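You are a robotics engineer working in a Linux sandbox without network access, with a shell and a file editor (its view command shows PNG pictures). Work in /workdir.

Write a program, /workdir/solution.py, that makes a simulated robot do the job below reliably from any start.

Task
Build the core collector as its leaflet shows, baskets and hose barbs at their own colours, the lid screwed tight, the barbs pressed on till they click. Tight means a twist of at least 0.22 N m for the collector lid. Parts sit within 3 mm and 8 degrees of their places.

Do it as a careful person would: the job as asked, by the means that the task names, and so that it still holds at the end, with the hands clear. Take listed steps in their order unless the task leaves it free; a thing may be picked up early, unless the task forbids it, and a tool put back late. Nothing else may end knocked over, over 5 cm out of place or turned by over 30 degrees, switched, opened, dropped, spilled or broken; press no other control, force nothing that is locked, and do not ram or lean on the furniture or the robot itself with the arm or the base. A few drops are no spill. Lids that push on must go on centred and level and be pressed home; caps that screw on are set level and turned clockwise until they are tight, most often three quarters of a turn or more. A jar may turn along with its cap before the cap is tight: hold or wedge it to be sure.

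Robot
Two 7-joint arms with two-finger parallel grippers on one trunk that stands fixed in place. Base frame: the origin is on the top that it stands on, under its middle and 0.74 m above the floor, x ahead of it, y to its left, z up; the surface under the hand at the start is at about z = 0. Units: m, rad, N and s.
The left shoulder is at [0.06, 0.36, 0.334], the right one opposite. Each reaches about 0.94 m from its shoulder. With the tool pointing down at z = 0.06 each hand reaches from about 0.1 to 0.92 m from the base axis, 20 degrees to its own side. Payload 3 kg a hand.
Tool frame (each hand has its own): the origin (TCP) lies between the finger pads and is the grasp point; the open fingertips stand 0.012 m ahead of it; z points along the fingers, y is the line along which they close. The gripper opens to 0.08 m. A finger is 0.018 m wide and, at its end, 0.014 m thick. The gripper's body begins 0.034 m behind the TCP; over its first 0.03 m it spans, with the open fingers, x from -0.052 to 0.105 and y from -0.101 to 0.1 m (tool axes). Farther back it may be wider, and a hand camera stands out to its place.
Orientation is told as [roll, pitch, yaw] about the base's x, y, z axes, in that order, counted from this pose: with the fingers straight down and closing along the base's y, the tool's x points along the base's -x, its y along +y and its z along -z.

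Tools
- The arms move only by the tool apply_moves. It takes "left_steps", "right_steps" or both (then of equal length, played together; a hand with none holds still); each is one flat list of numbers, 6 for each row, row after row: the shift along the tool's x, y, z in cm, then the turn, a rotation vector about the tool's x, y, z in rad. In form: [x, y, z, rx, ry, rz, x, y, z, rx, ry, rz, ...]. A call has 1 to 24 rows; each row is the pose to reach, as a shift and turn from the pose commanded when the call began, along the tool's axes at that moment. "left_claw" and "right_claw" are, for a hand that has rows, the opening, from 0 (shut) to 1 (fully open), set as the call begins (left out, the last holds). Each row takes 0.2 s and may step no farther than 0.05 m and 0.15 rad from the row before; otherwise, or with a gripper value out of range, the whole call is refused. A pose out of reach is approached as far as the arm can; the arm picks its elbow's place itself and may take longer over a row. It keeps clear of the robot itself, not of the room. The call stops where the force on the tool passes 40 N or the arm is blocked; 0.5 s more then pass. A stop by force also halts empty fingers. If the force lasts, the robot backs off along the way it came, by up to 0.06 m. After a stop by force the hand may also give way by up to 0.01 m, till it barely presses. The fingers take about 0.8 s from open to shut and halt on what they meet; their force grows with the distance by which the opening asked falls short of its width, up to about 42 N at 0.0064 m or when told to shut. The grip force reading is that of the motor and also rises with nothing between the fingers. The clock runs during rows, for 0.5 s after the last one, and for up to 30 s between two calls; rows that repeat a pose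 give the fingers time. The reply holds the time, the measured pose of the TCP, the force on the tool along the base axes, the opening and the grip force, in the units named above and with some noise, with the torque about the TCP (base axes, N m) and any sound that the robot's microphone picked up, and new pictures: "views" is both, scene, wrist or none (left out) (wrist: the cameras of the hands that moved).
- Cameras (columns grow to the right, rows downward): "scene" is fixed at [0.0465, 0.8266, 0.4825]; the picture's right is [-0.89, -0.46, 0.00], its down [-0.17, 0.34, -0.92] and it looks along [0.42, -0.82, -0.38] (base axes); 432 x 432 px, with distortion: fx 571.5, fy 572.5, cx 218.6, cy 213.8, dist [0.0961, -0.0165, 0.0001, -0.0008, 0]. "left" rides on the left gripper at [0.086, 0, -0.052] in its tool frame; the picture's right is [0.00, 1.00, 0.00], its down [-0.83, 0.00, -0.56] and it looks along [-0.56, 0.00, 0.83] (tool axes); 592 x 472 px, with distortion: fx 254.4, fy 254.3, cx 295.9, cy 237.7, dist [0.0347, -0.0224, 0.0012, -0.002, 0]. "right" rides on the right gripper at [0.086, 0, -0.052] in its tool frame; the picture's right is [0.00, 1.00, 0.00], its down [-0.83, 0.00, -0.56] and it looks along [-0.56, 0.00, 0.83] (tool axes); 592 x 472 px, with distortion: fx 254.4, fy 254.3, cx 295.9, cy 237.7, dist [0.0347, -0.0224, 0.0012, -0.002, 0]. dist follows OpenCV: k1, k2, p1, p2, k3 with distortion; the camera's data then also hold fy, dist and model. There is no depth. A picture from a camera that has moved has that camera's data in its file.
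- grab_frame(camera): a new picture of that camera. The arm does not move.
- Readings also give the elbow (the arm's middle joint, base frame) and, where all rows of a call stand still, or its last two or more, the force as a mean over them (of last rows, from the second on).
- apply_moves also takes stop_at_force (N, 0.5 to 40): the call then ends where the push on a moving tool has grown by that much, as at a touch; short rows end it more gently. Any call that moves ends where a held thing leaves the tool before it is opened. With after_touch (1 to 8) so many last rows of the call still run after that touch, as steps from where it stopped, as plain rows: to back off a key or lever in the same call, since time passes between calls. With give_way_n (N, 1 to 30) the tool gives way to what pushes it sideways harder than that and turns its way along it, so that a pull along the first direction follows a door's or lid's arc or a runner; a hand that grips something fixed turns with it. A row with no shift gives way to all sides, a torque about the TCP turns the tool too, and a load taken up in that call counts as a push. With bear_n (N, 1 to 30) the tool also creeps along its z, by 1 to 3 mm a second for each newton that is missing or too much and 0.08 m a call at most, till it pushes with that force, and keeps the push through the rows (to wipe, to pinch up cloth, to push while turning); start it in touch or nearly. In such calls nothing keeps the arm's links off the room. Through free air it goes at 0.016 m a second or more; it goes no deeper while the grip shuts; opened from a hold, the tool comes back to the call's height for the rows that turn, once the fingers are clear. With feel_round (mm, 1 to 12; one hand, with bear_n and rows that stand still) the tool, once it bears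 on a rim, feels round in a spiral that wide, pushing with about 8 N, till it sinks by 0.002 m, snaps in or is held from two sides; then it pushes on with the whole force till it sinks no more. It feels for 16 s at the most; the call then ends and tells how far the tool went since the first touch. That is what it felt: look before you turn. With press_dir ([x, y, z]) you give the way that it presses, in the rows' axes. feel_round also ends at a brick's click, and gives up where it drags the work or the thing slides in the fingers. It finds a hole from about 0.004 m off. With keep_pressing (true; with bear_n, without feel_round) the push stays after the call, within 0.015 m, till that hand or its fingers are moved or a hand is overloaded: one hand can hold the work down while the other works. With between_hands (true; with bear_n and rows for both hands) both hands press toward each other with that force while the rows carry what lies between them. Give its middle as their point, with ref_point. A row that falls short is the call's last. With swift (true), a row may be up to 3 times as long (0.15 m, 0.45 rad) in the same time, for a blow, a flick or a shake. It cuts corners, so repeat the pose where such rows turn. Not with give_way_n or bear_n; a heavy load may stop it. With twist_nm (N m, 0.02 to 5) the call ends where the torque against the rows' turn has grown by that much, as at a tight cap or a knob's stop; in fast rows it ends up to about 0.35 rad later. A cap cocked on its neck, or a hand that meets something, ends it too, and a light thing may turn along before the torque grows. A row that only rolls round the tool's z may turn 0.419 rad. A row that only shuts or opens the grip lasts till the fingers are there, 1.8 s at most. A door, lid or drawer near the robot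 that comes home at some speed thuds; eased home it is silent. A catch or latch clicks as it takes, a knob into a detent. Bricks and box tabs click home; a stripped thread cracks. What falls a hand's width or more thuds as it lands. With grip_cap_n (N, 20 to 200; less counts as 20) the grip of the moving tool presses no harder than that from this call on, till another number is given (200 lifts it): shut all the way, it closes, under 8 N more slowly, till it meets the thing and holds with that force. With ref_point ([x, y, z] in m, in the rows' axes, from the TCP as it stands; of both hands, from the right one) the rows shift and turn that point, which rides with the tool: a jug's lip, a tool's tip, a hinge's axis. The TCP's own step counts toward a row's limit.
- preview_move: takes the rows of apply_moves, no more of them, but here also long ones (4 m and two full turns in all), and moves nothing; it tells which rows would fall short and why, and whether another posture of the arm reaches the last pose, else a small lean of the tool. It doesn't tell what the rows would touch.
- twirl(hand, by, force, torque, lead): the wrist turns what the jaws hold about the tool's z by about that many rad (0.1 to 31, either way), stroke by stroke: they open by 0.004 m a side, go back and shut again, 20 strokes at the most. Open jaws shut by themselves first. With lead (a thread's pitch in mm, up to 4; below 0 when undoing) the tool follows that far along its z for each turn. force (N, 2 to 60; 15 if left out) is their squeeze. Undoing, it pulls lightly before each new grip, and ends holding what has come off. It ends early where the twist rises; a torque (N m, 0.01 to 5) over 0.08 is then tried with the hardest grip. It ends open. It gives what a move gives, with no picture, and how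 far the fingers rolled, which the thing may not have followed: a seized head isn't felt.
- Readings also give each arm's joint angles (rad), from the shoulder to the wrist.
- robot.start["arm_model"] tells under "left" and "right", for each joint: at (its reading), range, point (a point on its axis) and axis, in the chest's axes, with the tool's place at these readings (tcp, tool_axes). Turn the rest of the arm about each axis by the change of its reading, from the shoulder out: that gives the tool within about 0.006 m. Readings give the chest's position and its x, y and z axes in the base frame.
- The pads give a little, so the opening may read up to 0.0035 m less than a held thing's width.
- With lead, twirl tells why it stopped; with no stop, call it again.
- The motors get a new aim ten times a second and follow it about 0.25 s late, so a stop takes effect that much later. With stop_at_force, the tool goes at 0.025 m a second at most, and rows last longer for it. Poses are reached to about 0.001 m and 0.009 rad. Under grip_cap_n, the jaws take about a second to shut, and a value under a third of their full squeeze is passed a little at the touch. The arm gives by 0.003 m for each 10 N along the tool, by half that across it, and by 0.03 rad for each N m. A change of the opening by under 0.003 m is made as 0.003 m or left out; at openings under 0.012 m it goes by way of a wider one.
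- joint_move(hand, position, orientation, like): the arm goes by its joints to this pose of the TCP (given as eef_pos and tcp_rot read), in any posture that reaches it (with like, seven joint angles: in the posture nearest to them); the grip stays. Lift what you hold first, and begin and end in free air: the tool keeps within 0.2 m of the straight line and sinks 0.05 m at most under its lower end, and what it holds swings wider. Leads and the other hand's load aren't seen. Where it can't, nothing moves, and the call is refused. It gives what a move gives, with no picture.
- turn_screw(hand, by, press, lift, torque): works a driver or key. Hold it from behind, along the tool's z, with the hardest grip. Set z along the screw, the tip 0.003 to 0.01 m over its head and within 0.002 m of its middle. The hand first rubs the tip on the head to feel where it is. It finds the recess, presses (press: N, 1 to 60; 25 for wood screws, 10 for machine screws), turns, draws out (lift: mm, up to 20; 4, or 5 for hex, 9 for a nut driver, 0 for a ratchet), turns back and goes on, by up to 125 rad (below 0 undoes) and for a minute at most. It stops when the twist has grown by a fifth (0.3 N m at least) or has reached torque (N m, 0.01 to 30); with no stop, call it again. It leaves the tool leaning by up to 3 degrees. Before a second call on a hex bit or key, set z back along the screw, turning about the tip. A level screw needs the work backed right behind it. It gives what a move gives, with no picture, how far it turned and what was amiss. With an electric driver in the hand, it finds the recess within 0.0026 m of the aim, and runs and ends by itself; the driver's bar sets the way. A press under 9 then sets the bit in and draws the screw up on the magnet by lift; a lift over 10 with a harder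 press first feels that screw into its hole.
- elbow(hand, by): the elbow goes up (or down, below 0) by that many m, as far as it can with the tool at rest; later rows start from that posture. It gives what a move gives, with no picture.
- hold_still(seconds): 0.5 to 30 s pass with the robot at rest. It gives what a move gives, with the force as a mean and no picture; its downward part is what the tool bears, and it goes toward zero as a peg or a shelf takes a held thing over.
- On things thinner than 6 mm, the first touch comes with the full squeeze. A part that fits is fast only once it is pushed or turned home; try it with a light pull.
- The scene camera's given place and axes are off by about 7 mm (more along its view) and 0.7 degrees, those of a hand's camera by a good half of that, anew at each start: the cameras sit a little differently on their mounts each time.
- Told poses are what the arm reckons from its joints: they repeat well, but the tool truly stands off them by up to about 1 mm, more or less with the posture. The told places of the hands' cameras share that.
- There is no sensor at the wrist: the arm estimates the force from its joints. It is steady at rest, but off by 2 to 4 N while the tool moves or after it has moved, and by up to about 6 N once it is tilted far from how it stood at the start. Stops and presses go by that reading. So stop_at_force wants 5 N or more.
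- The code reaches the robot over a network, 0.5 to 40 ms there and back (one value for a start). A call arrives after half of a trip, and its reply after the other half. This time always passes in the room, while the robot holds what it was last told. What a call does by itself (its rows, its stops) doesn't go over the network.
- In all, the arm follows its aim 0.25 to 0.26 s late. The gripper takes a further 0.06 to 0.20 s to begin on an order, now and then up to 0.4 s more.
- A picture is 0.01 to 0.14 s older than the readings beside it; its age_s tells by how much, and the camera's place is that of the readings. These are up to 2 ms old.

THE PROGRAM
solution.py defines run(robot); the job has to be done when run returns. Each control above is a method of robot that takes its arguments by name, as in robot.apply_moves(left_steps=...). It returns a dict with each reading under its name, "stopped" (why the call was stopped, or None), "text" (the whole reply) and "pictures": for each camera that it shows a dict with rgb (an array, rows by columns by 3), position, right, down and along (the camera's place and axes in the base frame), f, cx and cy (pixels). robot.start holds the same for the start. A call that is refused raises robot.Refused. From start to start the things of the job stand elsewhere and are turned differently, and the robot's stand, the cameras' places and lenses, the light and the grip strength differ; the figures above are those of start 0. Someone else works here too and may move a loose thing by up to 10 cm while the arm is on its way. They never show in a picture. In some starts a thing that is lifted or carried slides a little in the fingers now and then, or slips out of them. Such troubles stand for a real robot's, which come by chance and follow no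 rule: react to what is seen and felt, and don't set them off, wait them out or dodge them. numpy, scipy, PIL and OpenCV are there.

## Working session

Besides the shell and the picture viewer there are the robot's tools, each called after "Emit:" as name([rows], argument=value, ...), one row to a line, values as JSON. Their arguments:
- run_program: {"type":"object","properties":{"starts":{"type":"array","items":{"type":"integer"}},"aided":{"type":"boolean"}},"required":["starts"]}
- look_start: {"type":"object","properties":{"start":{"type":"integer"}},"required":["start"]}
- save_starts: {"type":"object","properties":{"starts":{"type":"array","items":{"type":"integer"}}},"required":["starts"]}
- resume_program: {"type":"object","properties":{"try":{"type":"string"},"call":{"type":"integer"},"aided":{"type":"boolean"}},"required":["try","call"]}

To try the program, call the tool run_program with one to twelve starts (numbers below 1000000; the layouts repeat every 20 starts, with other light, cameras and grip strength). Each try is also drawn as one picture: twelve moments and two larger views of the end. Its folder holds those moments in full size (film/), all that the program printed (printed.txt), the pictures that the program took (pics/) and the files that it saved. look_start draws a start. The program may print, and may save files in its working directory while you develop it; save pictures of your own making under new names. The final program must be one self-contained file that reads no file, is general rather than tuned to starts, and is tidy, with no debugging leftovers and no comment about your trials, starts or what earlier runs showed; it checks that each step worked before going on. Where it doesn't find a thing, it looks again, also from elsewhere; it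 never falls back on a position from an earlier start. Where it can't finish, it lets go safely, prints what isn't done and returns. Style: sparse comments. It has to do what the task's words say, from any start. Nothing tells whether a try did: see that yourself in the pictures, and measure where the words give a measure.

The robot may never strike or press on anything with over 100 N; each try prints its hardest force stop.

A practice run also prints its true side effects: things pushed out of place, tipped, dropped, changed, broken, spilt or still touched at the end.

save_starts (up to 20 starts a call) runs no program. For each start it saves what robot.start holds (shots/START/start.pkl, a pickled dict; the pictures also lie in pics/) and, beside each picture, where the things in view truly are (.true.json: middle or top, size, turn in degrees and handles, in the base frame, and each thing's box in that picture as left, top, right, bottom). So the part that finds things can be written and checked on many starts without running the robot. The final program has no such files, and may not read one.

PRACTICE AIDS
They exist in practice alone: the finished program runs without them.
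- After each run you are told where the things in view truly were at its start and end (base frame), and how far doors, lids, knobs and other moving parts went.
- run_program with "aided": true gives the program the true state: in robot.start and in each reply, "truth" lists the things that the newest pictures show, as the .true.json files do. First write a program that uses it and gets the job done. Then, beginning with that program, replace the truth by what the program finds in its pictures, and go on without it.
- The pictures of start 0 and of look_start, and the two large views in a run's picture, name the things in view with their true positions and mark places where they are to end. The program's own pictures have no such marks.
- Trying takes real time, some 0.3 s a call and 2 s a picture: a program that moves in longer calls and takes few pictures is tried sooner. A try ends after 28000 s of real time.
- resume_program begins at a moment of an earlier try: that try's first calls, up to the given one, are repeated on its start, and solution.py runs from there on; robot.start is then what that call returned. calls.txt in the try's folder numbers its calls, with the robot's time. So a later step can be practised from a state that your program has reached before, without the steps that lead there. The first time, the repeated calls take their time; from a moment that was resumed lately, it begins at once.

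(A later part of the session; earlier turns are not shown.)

View /workdir/v/a.png

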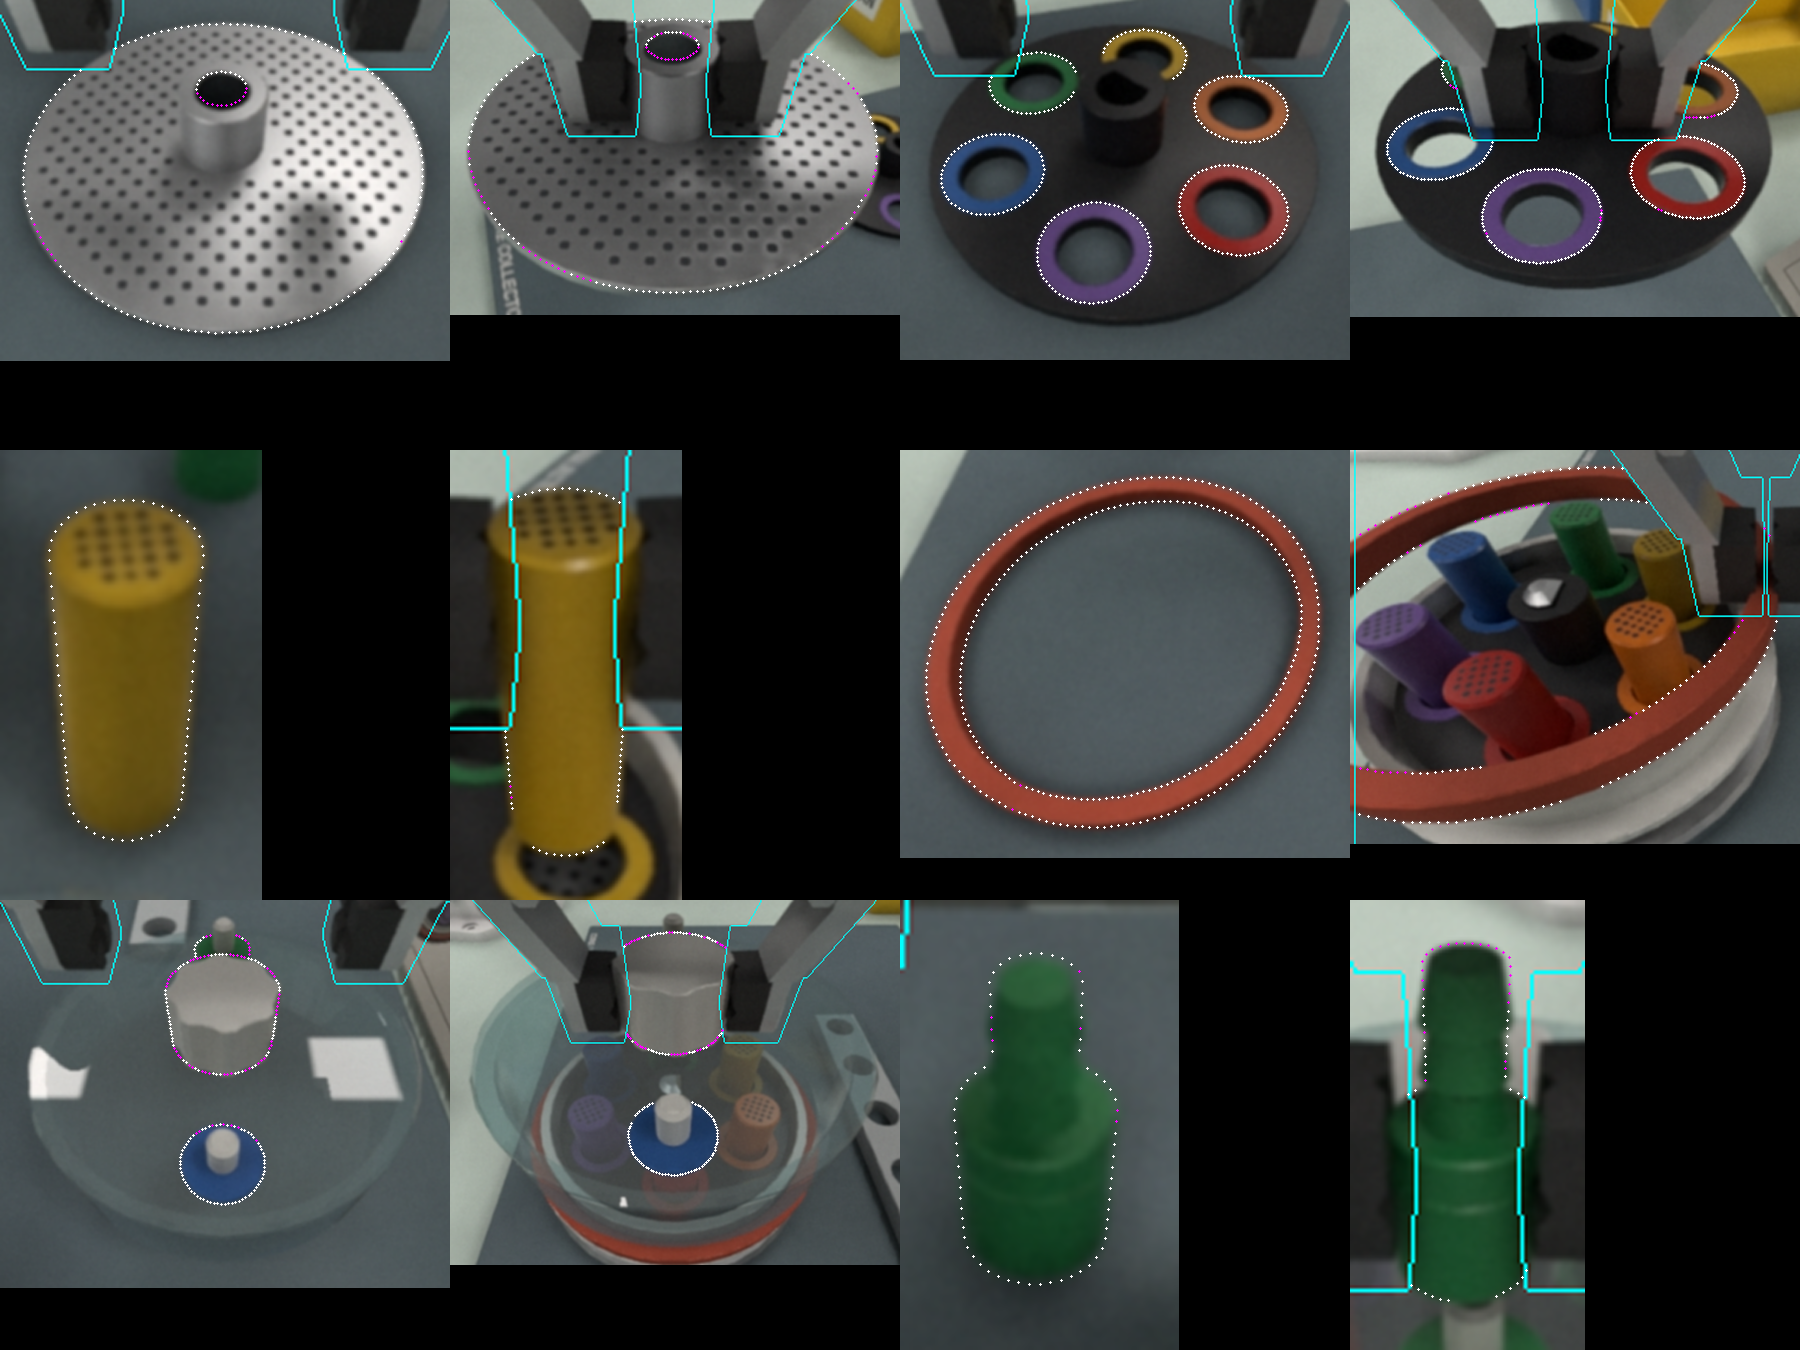

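```bash
cd /workdir/dev && ls -la && cat s1.py && cat s2.py
```

```text
total 168
drwxr-xr-x 2 agent agent 4096 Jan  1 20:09 .
drwxr-xr-x 8 agent agent 4096 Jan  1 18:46 ..
-rw-r--r-- 1 agent agent 3303 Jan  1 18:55 ba.py
-rw-r--r-- 1 agent agent 2413 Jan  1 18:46 base0.py
-rw-r--r-- 1 agent agent 1184 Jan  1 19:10 c1.py
-rw-r--r-- 1 agent agent  224 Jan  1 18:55 cal0.npy
-rw-r--r-- 1 agent agent  232 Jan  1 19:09 cal_003_start0_right.npy
-rw-r--r-- 1 agent agent  232 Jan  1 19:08 cal_004_start1_left.npy
-rw-r--r-- 1 agent agent  232 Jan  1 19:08 cal_004_start1_right.npy
-rw-r--r-- 1 agent agent  232 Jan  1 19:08 cal_004_start6_left.npy
-rw-r--r-- 1 agent agent  232 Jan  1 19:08 cal_004_start6_right.npy
-rw-r--r-- 1 agent agent  232 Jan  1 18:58 cupfit.npy
-rw-r--r-- 1 agent agent  996 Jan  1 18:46 e1.py
-rw-r--r-- 1 agent agent  756 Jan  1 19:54 e10.py
-rw-r--r-- 1 agent agent 2838 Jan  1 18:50 e2.py
-rw-r--r-- 1 agent agent 3354 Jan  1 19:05 e3.py
-rw-r--r-- 1 agent agent 1071 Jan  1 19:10 e4.py
-rw-r--r-- 1 agent agent 2617 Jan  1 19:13 e5.py
-rw-r--r-- 1 agent agent 2505 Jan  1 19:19 e6.py
-rw-r--r-- 1 agent agent 2128 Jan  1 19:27 e7.py
-rw-r--r-- 1 agent agent 1508 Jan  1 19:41 e8.py
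-rw-r--r-- 1 agent agent 2113 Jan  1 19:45 e9.py
-rw-r--r-- 1 agent agent 2438 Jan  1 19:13 harness.py
-rw-r--r-- 1 agent agent 1449 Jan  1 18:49 kin.py
-rw-r--r-- 1 agent agent  903 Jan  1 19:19 lg.py
-rw-r--r-- 1 agent agent 1273 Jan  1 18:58 m1.py
-rw-r--r-- 1 agent agent 3657 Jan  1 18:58 m2.py
-rw-r--r-- 1 agent agent 1259 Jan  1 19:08 m3.py
-rw-r--r-- 1 agent agent 1301 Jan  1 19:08 m4.py
-rw-r--r-- 1 agent agent 1337 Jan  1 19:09 m5.py
-rw-r--r-- 1 agent agent 4033 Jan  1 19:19 motion.py
-rw-r--r-- 1 agent agent 6594 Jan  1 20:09 s1.py
-rw-r--r-- 1 agent agent 9435 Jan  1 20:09 s2.py
-rw-r--r-- 1 agent agent  413 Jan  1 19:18 sh.py
-rw-r--r-- 1 agent agent  287 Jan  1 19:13 t1.py
-rw-r--r-- 1 agent agent 1681 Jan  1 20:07 t2.py
-rw-r--r-- 1 agent agent  750 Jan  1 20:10 t3.py
-rw-r--r-- 1 agent agent 2787 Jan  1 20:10 tl.py
-rw-r--r-- 1 agent agent  975 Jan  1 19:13 vw.py
"""Builds the core collector: sieve, carousel, six baskets, seal ring, lid and two hose barbs."""
import copy
import itertools
import math
from collections import namedtuple

import cv2
import numpy as np
from scipy.ndimage import map_coordinates
from scipy.spatial.transform import Rotation

UP = np.array([0.0, 0.0, 1.0])
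LEVEL = np.eye(3)
DOWNWARD = np.diag([-1.0, 1.0, -1.0])
CAMERA_AT = np.array([0.086, 0.0, -0.052])
CAMERA_AXES = np.array([[0.0, -0.8269, -0.5624], [1.0, 0.0, 0.0], [0.0, -0.5624, 0.8269]])
BOARD_TOP = 0.008
BOARD_RGB = np.array([88.0, 100.0, 103.0])

# Middle hue, half width (degrees) and least saturation.
HUES = {"red": (0, 16, 0.35), "orange": (25, 10, 0.42), "yellow": (49, 12, 0.40),
        "green": (141, 24, 0.33), "blue": (218, 14, 0.40), "purple": (262, 24, 0.23)}
# Carousel holes in the leaflet's order, in degrees from the flat of its hub.
HOLES = {"yellow": 30, "orange": -30, "red": -90, "purple": -150, "blue": 150, "green": 90}
HOLE_CIRCLE = 0.035
PORTS = {"green": 0.046, "blue": -0.046}


class Trouble(Exception):
    """A step went wrong in a way that a fresh look may put right."""


def turn(v):
    return cv2.Rodrigues(np.asarray(v, float))[0]


def turn_of(R):
    return Rotation.from_matrix(R).as_rotvec()


def spin(angle):
    return turn([0.0, 0.0, angle])


def unit(v):
    v = np.asarray(v, float)
    return v / np.maximum(np.linalg.norm(v, axis=-1, keepdims=True), 1e-12)


def wrap(angle):
    return (angle + math.pi) % math.tau - math.pi


def heading(angle):
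    return np.stack([np.cos(angle), np.sin(angle), np.zeros_like(angle, float)], -1)


def at_height(p, z):
    return np.array([p[0], p[1], z])


def apart(a, b):
    return math.hypot(a[0] - b[0], a[1] - b[1])


def angles(count):
    return np.arange(count) * math.tau / count


def tool_axes(yaw, pitch=0.0):
    """Fingers down at pitch 0; a positive pitch lifts the camera."""
    return spin(yaw) @ turn([0.0, pitch, 0.0]) @ DOWNWARD


def lying(yaw):
    return spin(yaw) @ turn([0.0, math.pi / 2, 0.0])


def righted(R):
    """The upright pose nearest to R."""
    axis = np.cross(R[:, 2], UP)
    return turn(unit(axis) * math.atan2(np.linalg.norm(axis), R[2, 2])) @ R


# A tube along the part's z. Its edges to look for: "side" outline, "top" outer circle, "bore" inner circle.
Tube = namedtuple("Tube", "radius foot top bore at colour edges", defaults=(0.0, (0.0, 0.0), "grey", ()))


def hole_at(colour):
    return HOLE_CIRCLE * heading(math.radians(HOLES[colour]))


def shape_of(kind, colour):
    if kind == "cup":
        return [Tube(0.068, 0.0, 0.010), Tube(0.066, 0.0256, 0.0296, 0.054, colour="white", edges=("side",)),
                Tube(0.058, 0.010, 0.0456, 0.054, edges=("side", "bore")), Tube(0.005, 0.010, 0.060)]
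    if kind == "sieve":
        return [Tube(0.0525, 0.0, 0.004, edges=("side",)), Tube(0.011, 0.004, 0.022, 0.006, edges=("bore",))]
    if kind == "carousel":
        return [Tube(0.0525, 0.0, 0.004), Tube(0.011, 0.004, 0.023)] + [
            Tube(0.0128, 0.004, 0.005, 0.0097, hole_at(c)[:2], c, ("side",)) for c in HOLES]
    if kind == "basket":
        return [Tube(0.0085, 0.0, 0.046, colour=colour, edges=("side",))]
    if kind == "ring":
        return [Tube(0.0655, 0.0, 0.008, 0.0595, colour="red", edges=("side", "hollow"))]
    if kind == "lid":
        return ([Tube(0.0645, 0.0, 0.035, colour="clear"), Tube(0.0165, 0.035, 0.054, colour="white", edges=("side",))]
                + [Tube(0.011, 0.035, 0.036, 0.0, (0.0, y), c, ("side",)) for c, y in PORTS.items()]
                + [Tube(0.004, 0.036, 0.046, 0.0, (0.0, y)) for y in PORTS.values()])
    return [Tube(0.0083, 0.0, 0.018, colour=colour, edges=("side",)),
            Tube(0.0042, 0.018, 0.033, colour=colour, edges=("side",))]


class Body:
    """A rigid thing made of parallel tubes; p is the middle of its foot, R its axes."""

    def __init__(self, name, p=(0.0, 0.0, 0.0), R=LEVEL, tubes=None):
        self.name = name
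        self.colour, self.kind = name.split()[0], name.split()[-1]
        self.p, self.R = np.array(p, float), np.array(R, float)
        self.tubes = tubes or shape_of(self.kind, self.colour)
        self.height = max(t.top for t in self.tubes)
        self.radius = self.tubes[0].radius

    def at(self, p, R=None):
        other = copy.copy(self)
        other.p, other.R = np.array(p, float), self.R if R is None else R
        return other

    def world(self, points):
        return self.p + np.asarray(points) @ self.R.T

    def local(self, points):
        return (points - self.p) @ self.R

    @property
    def middle(self):
        return self.p + self.R[:, 2] * self.height / 2

    @property
    def tilt(self):
        return math.acos(np.clip(self.R[2, 2], -1, 1))

    @property
    def yaw(self):
        R = righted(self.R)
        return math.atan2(R[1, 0], R[0, 0])

    def distance(self, points):
        q, nearest = self.local(points), np.inf
        for t in self.tubes:
            rho = np.hypot(q[..., 0] - t.at[0], q[..., 1] - t.at[1])
            across = np.maximum(rho - t.radius, t.bore - rho) if t.bore else rho - t.radius
            along = np.maximum(t.foot - q[..., 2], q[..., 2] - t.top)
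            gap = np.hypot(np.maximum(across, 0), np.maximum(along, 0)) + np.minimum(np.maximum(across, along), 0)
            nearest = np.minimum(nearest, gap)
        return nearest

    def crossing(self, tube, eye, points, grow):
        """Where the rays from eye first meet the tube, as a share of the way to each point."""
        o = self.local(eye) - [tube.at[0], tube.at[1], 0.0]
        d = (points - eye) @ self.R + 1e-12
        a, b = d[:, 0] ** 2 + d[:, 1] ** 2, d[:, :2] @ o[:2]

        def chord(radius):
            square = b * b - a * (o[0] ** 2 + o[1] ** 2 - radius ** 2)
            half = np.sqrt(np.maximum(square, 0))
            return (-b - half) / a, (-b + half) / a

        ends = (np.array([[tube.foot - grow], [tube.top + grow]]) - o[2]) / d[:, 2]
        enter, leave = chord(tube.radius + grow)
        enter, leave = np.maximum(enter, ends.min(0)), np.minimum(leave, ends.max(0))
        if tube.bore:
            begin, end = chord(tube.bore - grow)
            enter = np.where((begin < enter) & (enter < end), end, enter)
        return np.where((enter < leave) & (enter > 0), enter, np.inf)

    def skin(self):
        rings = [np.r_[t.at, z] + t.radius * heading(angles(8 + int(t.radius / 0.003)))
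                 for t in self.tubes for z in np.linspace(t.foot, t.top, 2 + int((t.top - t.foot) / 0.015))]
        return np.vstack(rings)


def circle(tube, radius, z, count=48):
    return np.r_[tube.at, z] + radius * heading(angles(count))


def finger_boxes(width):
    """Corners of the pads and of the slanting parts behind them, in the tool frame."""
    sections = ((0.012, 0.0, 0.014), (-0.010, 0.0, 0.015)), ((-0.008, 0.004, 0.016), (-0.045, 0.019, 0.036))
    return [np.array([[x, side * (width / 2 + y), z] for z, *span in box for y in span for x in (-0.0095, 0.0095)])
            for box in sections for side in (-1, 1)]


class View:
    """A picture of a hand's camera, placed by the tool's pose and the calibrated mount."""

    def __init__(self, picture, tool_p, tool_R, width, mount, gain):
        self.rgb = cv2.GaussianBlur(picture["rgb"].astype(np.float32), (0, 0), 0.6)
        self.focal = np.array([picture["f"], picture.get("fy", picture["f"])])
        self.centre = np.array([picture["cx"], picture["cy"]])
        self.dist = np.array(picture.get("dist", np.zeros(5)), float)
        self.tool_p, self.tool_R = tool_p, tool_R
        self.seat(mount)
        self.balance(gain)
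        self.open = np.ones(self.rgb.shape[:2], np.uint8)
        for box in finger_boxes(width):
            cv2.fillConvexPoly(self.open, cv2.convexHull(self.project(tool_p + box @ tool_R.T).astype(np.int32)), 0)
        self.open[int(self.project(tool_p + tool_R @ [0.025, 0.0, -0.030])[1]):] = 0
        self.open = cv2.erode(self.open, np.ones((7, 7)), borderValue=0)

    def seat(self, mount):
        self.mount = mount
        self.p = self.tool_p + self.tool_R @ (CAMERA_AT + mount[:3])
        self.R = self.tool_R @ CAMERA_AXES @ turn(mount[3:])

    def balance(self, gain):
        self.hue, self.saturation, self.value = cv2.split(cv2.cvtColor(self.rgb * np.float32(gain), cv2.COLOR_RGB2HSV))
        self.layers = {}

    def project(self, points):
        q = (points - self.p) @ self.R
        x, y = np.moveaxis(q[..., :2] / np.maximum(q[..., 2:], 1e-3), -1, 0)
        r2 = np.minimum(x * x + y * y, 2.6)
        k1, k2, p1, p2, k3 = self.dist
        g = 1 + r2 * (k1 + r2 * (k2 + r2 * k3))
        x0, y0 = np.clip(x, -2, 2), np.clip(y, -2, 2)
        bent = [x * g + 2 * p1 * x0 * y0 + p2 * (r2 + 2 * x0 * x0), y * g + p1 * (r2 + 2 * y0 * y0) + 2 * p2 * x0 * y0]
        return np.stack(bent, -1) * self.focal + self.centre

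    def rays(self, pixels):
        flat = cv2.undistortPoints(((np.asarray(pixels, float) - self.centre) / self.focal).reshape(-1, 1, 2),
                                   np.eye(3), self.dist).reshape(-1, 2)
        return unit(np.c_[flat, np.ones(len(flat))] @ self.R.T)

    def on_plane(self, pixels, z):
        rays = self.rays(pixels)
        return self.p + rays * ((z - self.p[2]) / np.minimum(rays[:, 2:], -1e-3))

    def sample(self, image, pixels, order=1):
        return map_coordinates(image, [pixels[..., 1], pixels[..., 0]], order=order, output=np.float32)

    def shows(self, points):
        return self.sample(self.open, self.project(points), 0) > 0

    def strength(self, colour):
        if colour not in HUES:
            return self.value * (1 - self.saturation) if colour == "white" else self.value
        if colour not in self.layers:
            middle, half, _ = HUES[colour]
            window = np.clip((half - abs((self.hue - middle + 180) % 360 - 180)) / 6 + 0.5, 0, 1)
            self.layers[colour] = window * self.saturation * self.value
        return self.layers[colour]

    def mask(self, colour):
        return (self.strength(colour) > np.maximum(HUES[colour][2] * self.value, 12)) & (self.open > 0)


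def outline(view, body, tube, edge):
    """Points along one edge of a tube (body frame), with their outward normals in the picture."""
    radius = tube.bore if edge in ("bore", "hollow") else tube.radius
    points = circle(tube, radius, tube.top)
    if edge == "side":
        points = np.vstack([points, circle(tube, radius, tube.foot)])
    elif edge == "hollow":
        far = (points - body.local(view.p))[:, :2] * (points - points.mean(0))[:, :2]
        points[far.sum(1) > 0, 2] = tube.foot
    q = (body.world(points) - view.p) @ view.R
    if q[:, 2].min() < 0.015:
        return np.zeros((0, 3)), np.zeros((0, 2))
    if edge == "side":
        points = points[cv2.convexHull(np.float32(q[:, :2] / q[:, 2:]), returnPoints=False)[:, 0]]
    points = np.vstack([points, points[:1]])
    pixels = view.project(body.world(points))
    way = np.r_[0, np.cumsum(np.linalg.norm(np.diff(pixels, axis=0), axis=1))]
    stations = np.linspace(0, way[-1], int(np.clip(way[-1] / 2.5, 16, 160)), endpoint=False)
    points = np.stack([np.interp(stations, way, points[:, i]) for i in range(3)], 1)
    pixels = view.project(body.world(points))
    tangents = unit(np.roll(pixels, -1, 0) - np.roll(pixels, 1, 0))
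    normals = np.c_[tangents[:, 1], -tangents[:, 0]]
    outward = np.sign(np.sum(normals * (pixels - pixels.mean(0))))
    return points, normals * (outward if edge in ("side", "top") else -outward)


def in_sight(view, body, tube, edge, points, others):
    """Which edge points lie in the picture, unhidden and not against more of the same colour."""
    spots = body.world(points)
    seen = view.shows(spots)
    short = 1 - 0.003 / np.linalg.norm(spots - view.p, axis=1)
    for t in body.tubes:
        if t is tube and edge == "bore":
            continue
        if t is not tube and t.colour != "clear":
            alike = edge == "side" and (t.colour == tube.colour or body.kind == "cup") and bool(t.edges)
            seen &= body.crossing(t, view.p, spots, 0.0003) >= (np.inf if alike else short)
    for other in others:
        for t in other.tubes:
            if t.colour != "clear":
                alike = t.colour == tube.colour and t.colour in HUES
                seen &= other.crossing(t, view.p, spots, 0.001) >= (np.inf if alike else short)
    return seen


Match = namedtuple("Match", "view points pixels normals found count")


def match_edges(view, body, others, reach):
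    """Looks across each expected edge for the strongest step of the right colour."""
    matches = []
    offsets = np.arange(-reach - 1, reach + 1.01, 0.5)
    for tube in body.tubes:
        for edge in tube.edges:
            points, normals = outline(view, body, tube, edge)
            count = len(points)
            seen = in_sight(view, body, tube, edge, points, others)
            points, normals = points[seen], normals[seen]
            pixels = view.project(body.world(points))
            profile = view.sample(view.strength(tube.colour), pixels[:, None] + offsets[:, None] * normals[:, None])
            drop = profile[:, :-2] - profile[:, 2:]
            if tube.colour == "grey":
                drop = abs(drop)
            inner = drop[:, 1:-1]
            peaks = np.where((inner >= drop[:, :-2]) & (inner >= drop[:, 2:]), inner, 0)
            k = np.argmax(peaks * np.exp(-0.5 * (offsets[2:-2] / reach) ** 2), 1)
            before, best, after = (drop[np.arange(len(k)), k + i] for i in range(3))
            shift = offsets[k + 2] + np.clip(0.25 * (before - after) / np.minimum(before - 2 * best + after, -1e-6), -0.5, 0.5)
            found = peaks[np.arange(len(k)), k] > (4.0 if tube.colour in HUES else 3.0)
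            matches.append(Match(view, points, pixels + shift[:, None] * normals, normals, found, count))
    return matches


Fit = namedtuple("Fit", "body support seen")


def fit(body, views, spread, others=(), axes=LEVEL, pivot=None, reaches=(8, 5, 3, 2, 2), mount_spread=(0,) * 6):
    """Lays the body's edges on those in the views.

    spread is how far it may be off, as three shifts along and three turns about axes.
    Gives the body as fitted, the share of its visible edge that was met, and the share that is visible.
    """
    sigma = np.r_[spread, mount_spread]
    free = np.flatnonzero(sigma)
    pivot = body.middle if pivot is None else pivot
    mount = views[0].mount
    others = [b for b in others if b.name != body.name]

    def posed(x):
        change = np.zeros(12)
        change[free] = x * sigma[free]
        for view in views if any(mount_spread) else ():
            view.seat(mount + change[6:])
        rotation = turn(axes @ change[3:6])
        return body.at(pivot + axes @ change[:3] + rotation @ (body.p - pivot), rotation @ body.R)

    def misses(x):
        trial = posed(x)
        return np.concatenate([np.sum((m.view.project(trial.world(m.points)) - m.pixels) * m.normals, 1) for m in matches])

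    x = np.zeros(len(free))
    for reach in reaches:
        trial = posed(x)
        matches = [m for view in views for m in match_edges(view, trial, others, reach)]
        found = np.concatenate([m.found for m in matches])
        if found.sum() < 8:
            return Fit(body, 0.0, len(found) / max(1, sum(m.count for m in matches)))
        worth = min(1.0, 30 * len(views) / found.sum()) / 0.35 ** 2
        slope = np.stack([misses(x + 1e-3 * e) - misses(x) for e in np.eye(len(x))] or [found * 0.0], 1)[:, :len(x)] / 1e-3
        for scale in (reach / 2, reach / 3, reach / 4, reach / 5):
            miss = misses(x)
            weight = worth * found / (1 + (miss / scale) ** 2) * min(1.0, (0.7 / scale) ** 2)
            x = x - np.linalg.solve((slope.T * weight) @ slope + np.eye(len(x)), (slope.T * weight) @ miss + x)
    support = np.mean(found & (abs(misses(x)) < 1.0))
    return Fit(posed(x), support, len(found) / sum(m.count for m in matches))
```

```bash
cd /workdir/dev && cat motion.py harness.py tl.py lg.py sh.py vw.py kin.py
```

```text
import math

import cv2
import numpy as np
from scipy.ndimage import map_coordinates
from scipy.spatial.transform import Rotation

UP = np.array([0.0, 0.0, 1.0])
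DOWNWARD = np.diag([-1.0, 1.0, -1.0])


class Trouble(Exception):
    pass


def turn(v):
    return cv2.Rodrigues(np.asarray(v, float))[0]


def turn_of(R):
    return Rotation.from_matrix(R).as_rotvec()


def unit(v):
    v = np.asarray(v, float)
    return v / np.maximum(np.linalg.norm(v, axis=-1, keepdims=True), 1e-12)


def wrap(a):
    return (a + math.pi) % (2 * math.pi) - math.pi


def heading(a):
    return np.array([math.cos(a), math.sin(a), 0.0])


def at_height(p, z):
    return np.array([p[0], p[1], z])


def tool_axes(yaw, pitch=0.0, roll=0.0):
    return turn([0, 0, yaw]) @ turn([0, pitch, 0]) @ turn([roll, 0, 0]) @ DOWNWARD


class Arm:
    def __init__(self, robot, side):
        self.robot, self.side = robot, side
        self.sign = 1 if side == "left" else -1
        self.shoulder = np.array(robot.start["chest position"]) + [0.06, 0.36 * self.sign, 0.0]
        self.read(robot.start)
        self.sync()
        self.claw = 1.0

    def read(self, reply):
        s = self.side
        self.reply = reply
        self.p = np.array(reply[s + "_eef_pos"], float)
        self.R = Rotation.from_euler("xyz", reply[s + "_tcp_rot"]).as_matrix() @ DOWNWARD
        self.force = np.array(reply[s + "_ft_force"], float)
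        self.moment = np.array(reply[s + "_moment"], float)
        self.width = reply[s + "_width"]
        self.q = np.array(reply[s + "_joint angles"], float)

    def sync(self):
        self.aim_p, self.aim_R = self.p.copy(), self.R.copy()

    def bearing(self, p):
        return math.atan2(p[1] - self.shoulder[1], p[0] - self.shoulder[0])

    def span(self, p):
        return math.hypot(p[0] - self.shoulder[0], p[1] - self.shoulder[1])

    def unwind(self, p, yaw):
        middle = self.bearing(p) - self.sign * 0.785
        return middle + wrap(yaw - middle)

    def yaw_of(self, p, R):
        return self.unwind(p, math.atan2(-R[0, 1], R[1, 1]))

    def play(self, poses, opening=None, **options):
        rows = []
        for p, R in poses:
            rows += [*(100 * self.aim_R.T @ (p - self.aim_p)), *turn_of(self.aim_R.T @ R)]
        if opening is not None:
            options[self.side + "_claw"] = float(np.clip(opening / 0.08, 0, 1))
        reply = self.robot.apply_moves(**{self.side + "_steps": [float(v) for v in rows]}, **options)
        self.read(reply)
        self.short = "out of reach" in reply["text"]
        self.stopped = reply["stopped"]
        if self.stopped or self.short or "bear_n" in options or "give_way_n" in options:
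            self.sync()
        else:
            self.aim_p, self.aim_R = poses[-1][0].copy(), poses[-1][1].copy()
        return not (self.stopped or self.short)

    def path(self, p, R, step, swing=0.12):
        p0, R0 = self.aim_p, self.aim_R
        spin = self.yaw_of(p, R) - self.yaw_of(p0, R0)
        rest = turn_of(R0.T @ turn([0, 0, -spin]) @ R)
        n = max(1, math.ceil(np.linalg.norm(p - p0) / step - 1e-6), math.ceil((abs(spin) + np.linalg.norm(rest)) / swing))
        return [(p0 + (p - p0) * t, turn([0, 0, spin * t]) @ R0 @ turn(rest * t)) for t in np.arange(1, n + 1) / n]

    def move(self, p, R=None, step=0.03, opening=None, rest=0, swing=0.12, **options):
        poses = self.path(np.array(p, float), self.aim_R if R is None else R, step, swing)
        poses += poses[-1:] * rest
        for i in range(0, len(poses), 24):
            if not self.play(poses[i:i + 24], opening, **options):
                return False
        return True

    def grip(self, opening, **options):
        self.play([(self.aim_p, self.aim_R)] * 2, opening, **options)
        return self.width

    def park(self):
        self.move(at_height(self.aim_p, max(self.aim_p[2], 0.3)))
        self.move([0.44, self.sign * 0.42, 0.32], tool_axes(0.2 * self.sign))
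        self.move([0.33, self.sign * 0.70, 0.32], tool_axes(0.9 * self.sign))


import pickle as _pickle, time as _time, traceback as _tb
class _Tap:
    def __init__(s, robot):
        s._r = robot; s.start = robot.start; s.Refused = robot.Refused
        s.shots = []; s.last = robot.start; s.tag = ""; s.n = 0; s.lines = []
        s.T = {t["name"]: t for t in robot.start.get("truth", [])}
    def note(s, *a):
        s.lines.append("   # " + " ".join(str(x) for x in a))
    def __getattr__(s, name):
        f = getattr(s._r, name)
        def call(*a, **k):
            s.n += 1
            brief = {x: (round(v, 4) if isinstance(v, float) else v) for x, v in k.items() if not x.endswith("_steps")}
            try:
                r = f(*a, **k)
            except Exception as e:
                s.lines.append(f"{s.n} {name} {brief} RAISED {e}")
                raise
            s.T.update({t["name"]: t for t in r.get("truth") or []})
            if "left_eef_pos" in r:
                s.last = r
                for side in ("left", "right"):
                    if side + "_steps" in k or k.get("hand") == side:
                        rows = len(k.get(side + "_steps", [])) // 6
                        s.lines.append(f"{s.n} t{r['t']:.1f} {name} {side} rows{rows} {brief} p{r[side+'_eef_pos']} r{r[side+'_tcp_rot']} F{r[side+'_ft_force']} M{r[side+'_moment']} w{r[side+'_width']} g{r[side+'_grasp_force']} q{[round(x,1) for x in r[side+'_joint angles']]}")
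                txt = [l for l in r["text"].split("\n") if l and not l.startswith(("left_", "right_", "t:", "chest"))]
                if txt and txt != ["Done."]: s.lines.append("      > " + " | ".join(txt)[:700])
            for cam, pic in (r.get("pictures") or {}).items():
                s.lines.append(f"{s.n} picture {len(s.shots)} {cam} {s.tag}")
                s.shots.append((s.tag, cam, pic, {x: v for x, v in s.last.items() if x not in ("pictures", "truth")}, dict(s.T)))
            return r
        return call
_inner = run
def run(robot):
    tap = _Tap(robot)
    global TAP
    TAP = tap
    try:
        _inner(tap)
    except Exception:
        tap.lines.append(_tb.format_exc()); print(_tb.format_exc()[-600:])
    finally:
        open("log.txt", "w").write("\n".join(tap.lines) + "\n")
        for sh in tap.shots:
            sh[2]["png"] = cv2.imencode(".png", sh[2]["rgb"])[1]
        _pickle.dump([(a, b, {k: v for k, v in c.items() if k != "rgb"}, d, e) for a, b, c, d, e in tap.shots], open("shots.pkl", "wb"))
import sys,os,glob,time
sys.path.insert(0,'/workdir/dev')
from vw import *
np.set_printoptions(precision=2,suppress=True,linewidth=200)
exec(''.join(open(f'/workdir/dev/{f}').read() for f in ('s1.py','s2.py','s3.py') if os.path.exists(f'/workdir/dev/{f}')))
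NAMES={'collector cup':'cup','sieve disc':'sieve','basket carousel':'carousel','seal ring':'ring','collector lid':'lid','vacuum hose barb':'blue barb','probe hose barb':'green barb',**{c+' core basket':c+' basket' for c in HOLES}}
def truth(T):
    out={}
    for n,t in T.items():
        if n in NAMES:
            b=Body(NAMES[n]); R=spin(math.radians(t['yaw']+90))
            b=b.at(np.array(t['centre'])-[0,0,b.height/2],R); b.true=t; out[b.name]=b
    return out
def view(sh,mount=np.zeros(6),gain=np.ones(3)):
    r=sh[3]; s=sh[1]
    return View(sh[2],np.array(r[s+'_eef_pos']),Rotation.from_euler('xyz',r[s+'_tcp_rot']).as_matrix()@DOWNWARD,r[s+'_width'],mount,gain)
def draw(v,bodies,others=(),k=3,box=None,reach=2,pad=14):
    ms=[m for b in bodies for m in match_edges(v,b,[o for o in others if o.name!=b.name],reach)]
    own=[(b,m) for b in bodies for m in match_edges(v,b,[o for o in others if o.name!=b.name],reach)]
    im=cv2.cvtColor(np.clip(v.rgb,0,255).astype(np.uint8),cv2.COLOR_RGB2BGR)
    c,_=cv2.findContours(v.open,cv2.RETR_LIST,cv2.CHAIN_APPROX_NONE); cv2.drawContours(im,c,-1,(255,255,0),1)
    if box is None:
        u=np.vstack([v.project(b.world(b.skin())) for b in bodies]); box=np.clip(np.r_[u.min(0)-pad,u.max(0)+pad],0,[580,460,592,472]).astype(int)
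    x0,y0,x1,y1=box
    if k>20: k=k/max(x1-x0,y1-y0)
    im=cv2.resize(im[y0:y1,x0:x1],None,fx=k,fy=k,interpolation=cv2.INTER_CUBIC)
    for b,m in own:
        u=v.project(b.world(m.points)); ok=m.found&(abs(np.sum((u-m.pixels)*m.normals,1))<1)
        for q,o in zip((u-[x0,y0]+.5)*k-.5,ok): cv2.circle(im,(int(round(q[0])),int(round(q[1]))),1,(255,255,255) if o else (255,0,255),-1)
    return cv2.rotate(im,cv2.ROTATE_180)
MS=(.005,.005,.005,.008,.008,.008)
def calib(shs,cup):
    V=[view(s) for s in shs]; best=None
    for g in sorted(itertools.product((0,-.007,.007),repeat=3),key=np.linalg.norm):
        for v in V: v.seat(np.r_[g,0,0,0])
        f=fit(cup,V,(.006,.006,0,0,0,0),reaches=(14,10,7,5,3,2,2),mount_spread=MS)
        if best is None or f.support>best[1].support: best=(V[0].mount,f)
        if f.support>.85: break
    return best[0],best[1],V
def setup3():
    s=load('005_start3'); m,f,V=calib(s[2:6],truth(s[-1][4])['cup'])
    return m,gain_of([x for x in s[:2] if x[1]=='right'][0])
def gain_of(sh):
    v=view(sh); g=np.array([[x,y,0.008] for x in np.linspace(.22,.45,30) for y in np.linspace(-.18,.18,50)])
    g=g[v.shows(g)]; u=v.project(g).astype(int)
    return BOARD_RGB/np.median(v.rgb[u[:,1],u[:,0]],0)
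import sys,re
run=sys.argv[1]; a=int(sys.argv[2]) if len(sys.argv)>2 else 0; b=int(sys.argv[3]) if len(sys.argv)>3 else 10**9
pat=sys.argv[4] if len(sys.argv)>4 else None
n=0
for l in open(f'/workdir/runs/{run}/log.txt'):
    m=re.match(r'(\d+) ',l)
    if m: n=int(m.group(1))
    if not a<=n<=b: continue
    l=l.rstrip().replace('apply_moves ','').replace(', ',',').replace("'","").replace('{} ','').replace('right','R').replace('left','L')
    l=re.sub(r"\w joints allow a turn about the tools z of: \[[^]]*\]( \| )?",'',l)
    l=re.sub(r"name: [a-z ]*,|size: \[[^]]*\],",'',l)
    l=l.replace('the force on the tool changed by as much as was asked; the commanded pose now lies on the rows line,as far along as the tool got','TOUCH')
    l=re.sub(r'stops so far: \d+,the hardest at \d+ N( \| )?','',l)
    if l.strip()=='>': continue
    if pat and not re.search(pat,l): continue
    print(l[:420])
from vw import *
run=sys.argv[1]; ids=[int(x) for x in sys.argv[2].split(',')]
cols=int(sys.argv[3]) if len(sys.argv)>3 else 3
k=float(sys.argv[4]) if len(sys.argv)>4 else 1
box=[int(x) for x in sys.argv[5].split(',')] if len(sys.argv)>5 else [0,0,592,472]
s=load(run)
sheet([bgr(s[i][2])[box[1]:box[3],box[0]:box[2]] for i in ids],cols,'/workdir/v/a.png',scale=k,rot=True,labels=[f'{i} {s[i][0]}' for i in ids])
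import pickle, cv2, numpy as np, sys
def load(run):
    s=pickle.load(open(f'/workdir/runs/{run}/shots.pkl','rb'))
    for sh in s:
        if 'rgb' not in sh[2]: sh[2]['rgb']=cv2.imdecode(sh[2].pop('png'),1)
    return s
def bgr(pic): return cv2.cvtColor(pic['rgb'],cv2.COLOR_RGB2BGR)
def sheet(ims,cols,path,scale=1.0,rot=False,labels=None):
    out=[]
    H=max(i.shape[0] for i in ims); W=max(i.shape[1] for i in ims)
    for k,im in enumerate(ims):
        if rot: im=cv2.rotate(im,cv2.ROTATE_180)
        c=np.zeros((H,W,3),np.uint8); c[:im.shape[0],:im.shape[1]]=im if im.ndim==3 else im[...,None]
        c=cv2.resize(c,None,fx=scale,fy=scale,interpolation=cv2.INTER_CUBIC if scale>=1 else cv2.INTER_AREA)
        if labels is not None: cv2.putText(c,str(labels[k]),(4,16),0,0.5,(0,255,255),1)
        out.append(c)
    while len(out)%cols: out.append(np.zeros_like(out[0]))
    cv2.imwrite(path,np.vstack([np.hstack(out[i:i+cols]) for i in range(0,len(out),cols)]))
import numpy as np, pickle
from scipy.spatial.transform import Rotation as Rot
R0=np.diag([-1.,1,-1])
def rotv(v):
    a=np.linalg.norm(v)
    if a<1e-12: return np.eye(3)
    k=v/a; K=np.array([[0,-k[2],k[1]],[k[2],0,-k[0]],[-k[1],k[0],0]])
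    return np.eye(3)+np.sin(a)*K+(1-np.cos(a))*K@K
class Chain:
    def __init__(s,start,side):
        m=start['arm_model'][side]
        s.at=np.array(m['at']); s.lo,s.hi=np.array(m['range']).T
        c=np.array(start['chest position'])
        s.pt=np.array(m['point'])+c; s.ax=np.array(m['axis']); s.ax/=np.linalg.norm(s.ax,axis=1)[:,None]
        s.tcp=np.array(m['tcp'])+c; s.R=np.array(m['tool_axes']).T
    def fk(s,q):
        R=np.eye(3); t=np.zeros(3); P=[];A=[]
        for i in range(7):
            P.append(R@s.pt[i]+t); A.append(R@s.ax[i])
            Ri=rotv(s.ax[i]*(q[i]-s.at[i]))
            t=R@(s.pt[i]-Ri@s.pt[i])+t; R=R@Ri
        return R@s.tcp+t,R@s.R,np.array(P),np.array(A)
if __name__=='__main__':
    st=pickle.load(open('shots/0/start.pkl','rb'))
    for side in('left','right'):
        ch=Chain(st,side)
        p,R,P,A=ch.fk(np.array([0,0,0,np.pi/2,0,np.pi/2,0]))
        print(np.round(p,4),np.round(R,3),np.round(P,4),np.round(A,3),sep='\n')
    ch=Chain(st,'right')
    for q in ([0.433,0.117,0.611,2.702,-0.202,0.349,1.229],[-0.278,-1.225,1.611,3.032,1.567,1.225,-0.161]):
        p,R,P,A=ch.fk(np.array(q)); print(p,np.round(R,3),np.linalg.norm(P[4]-P[0]),P[3],P[4])
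```

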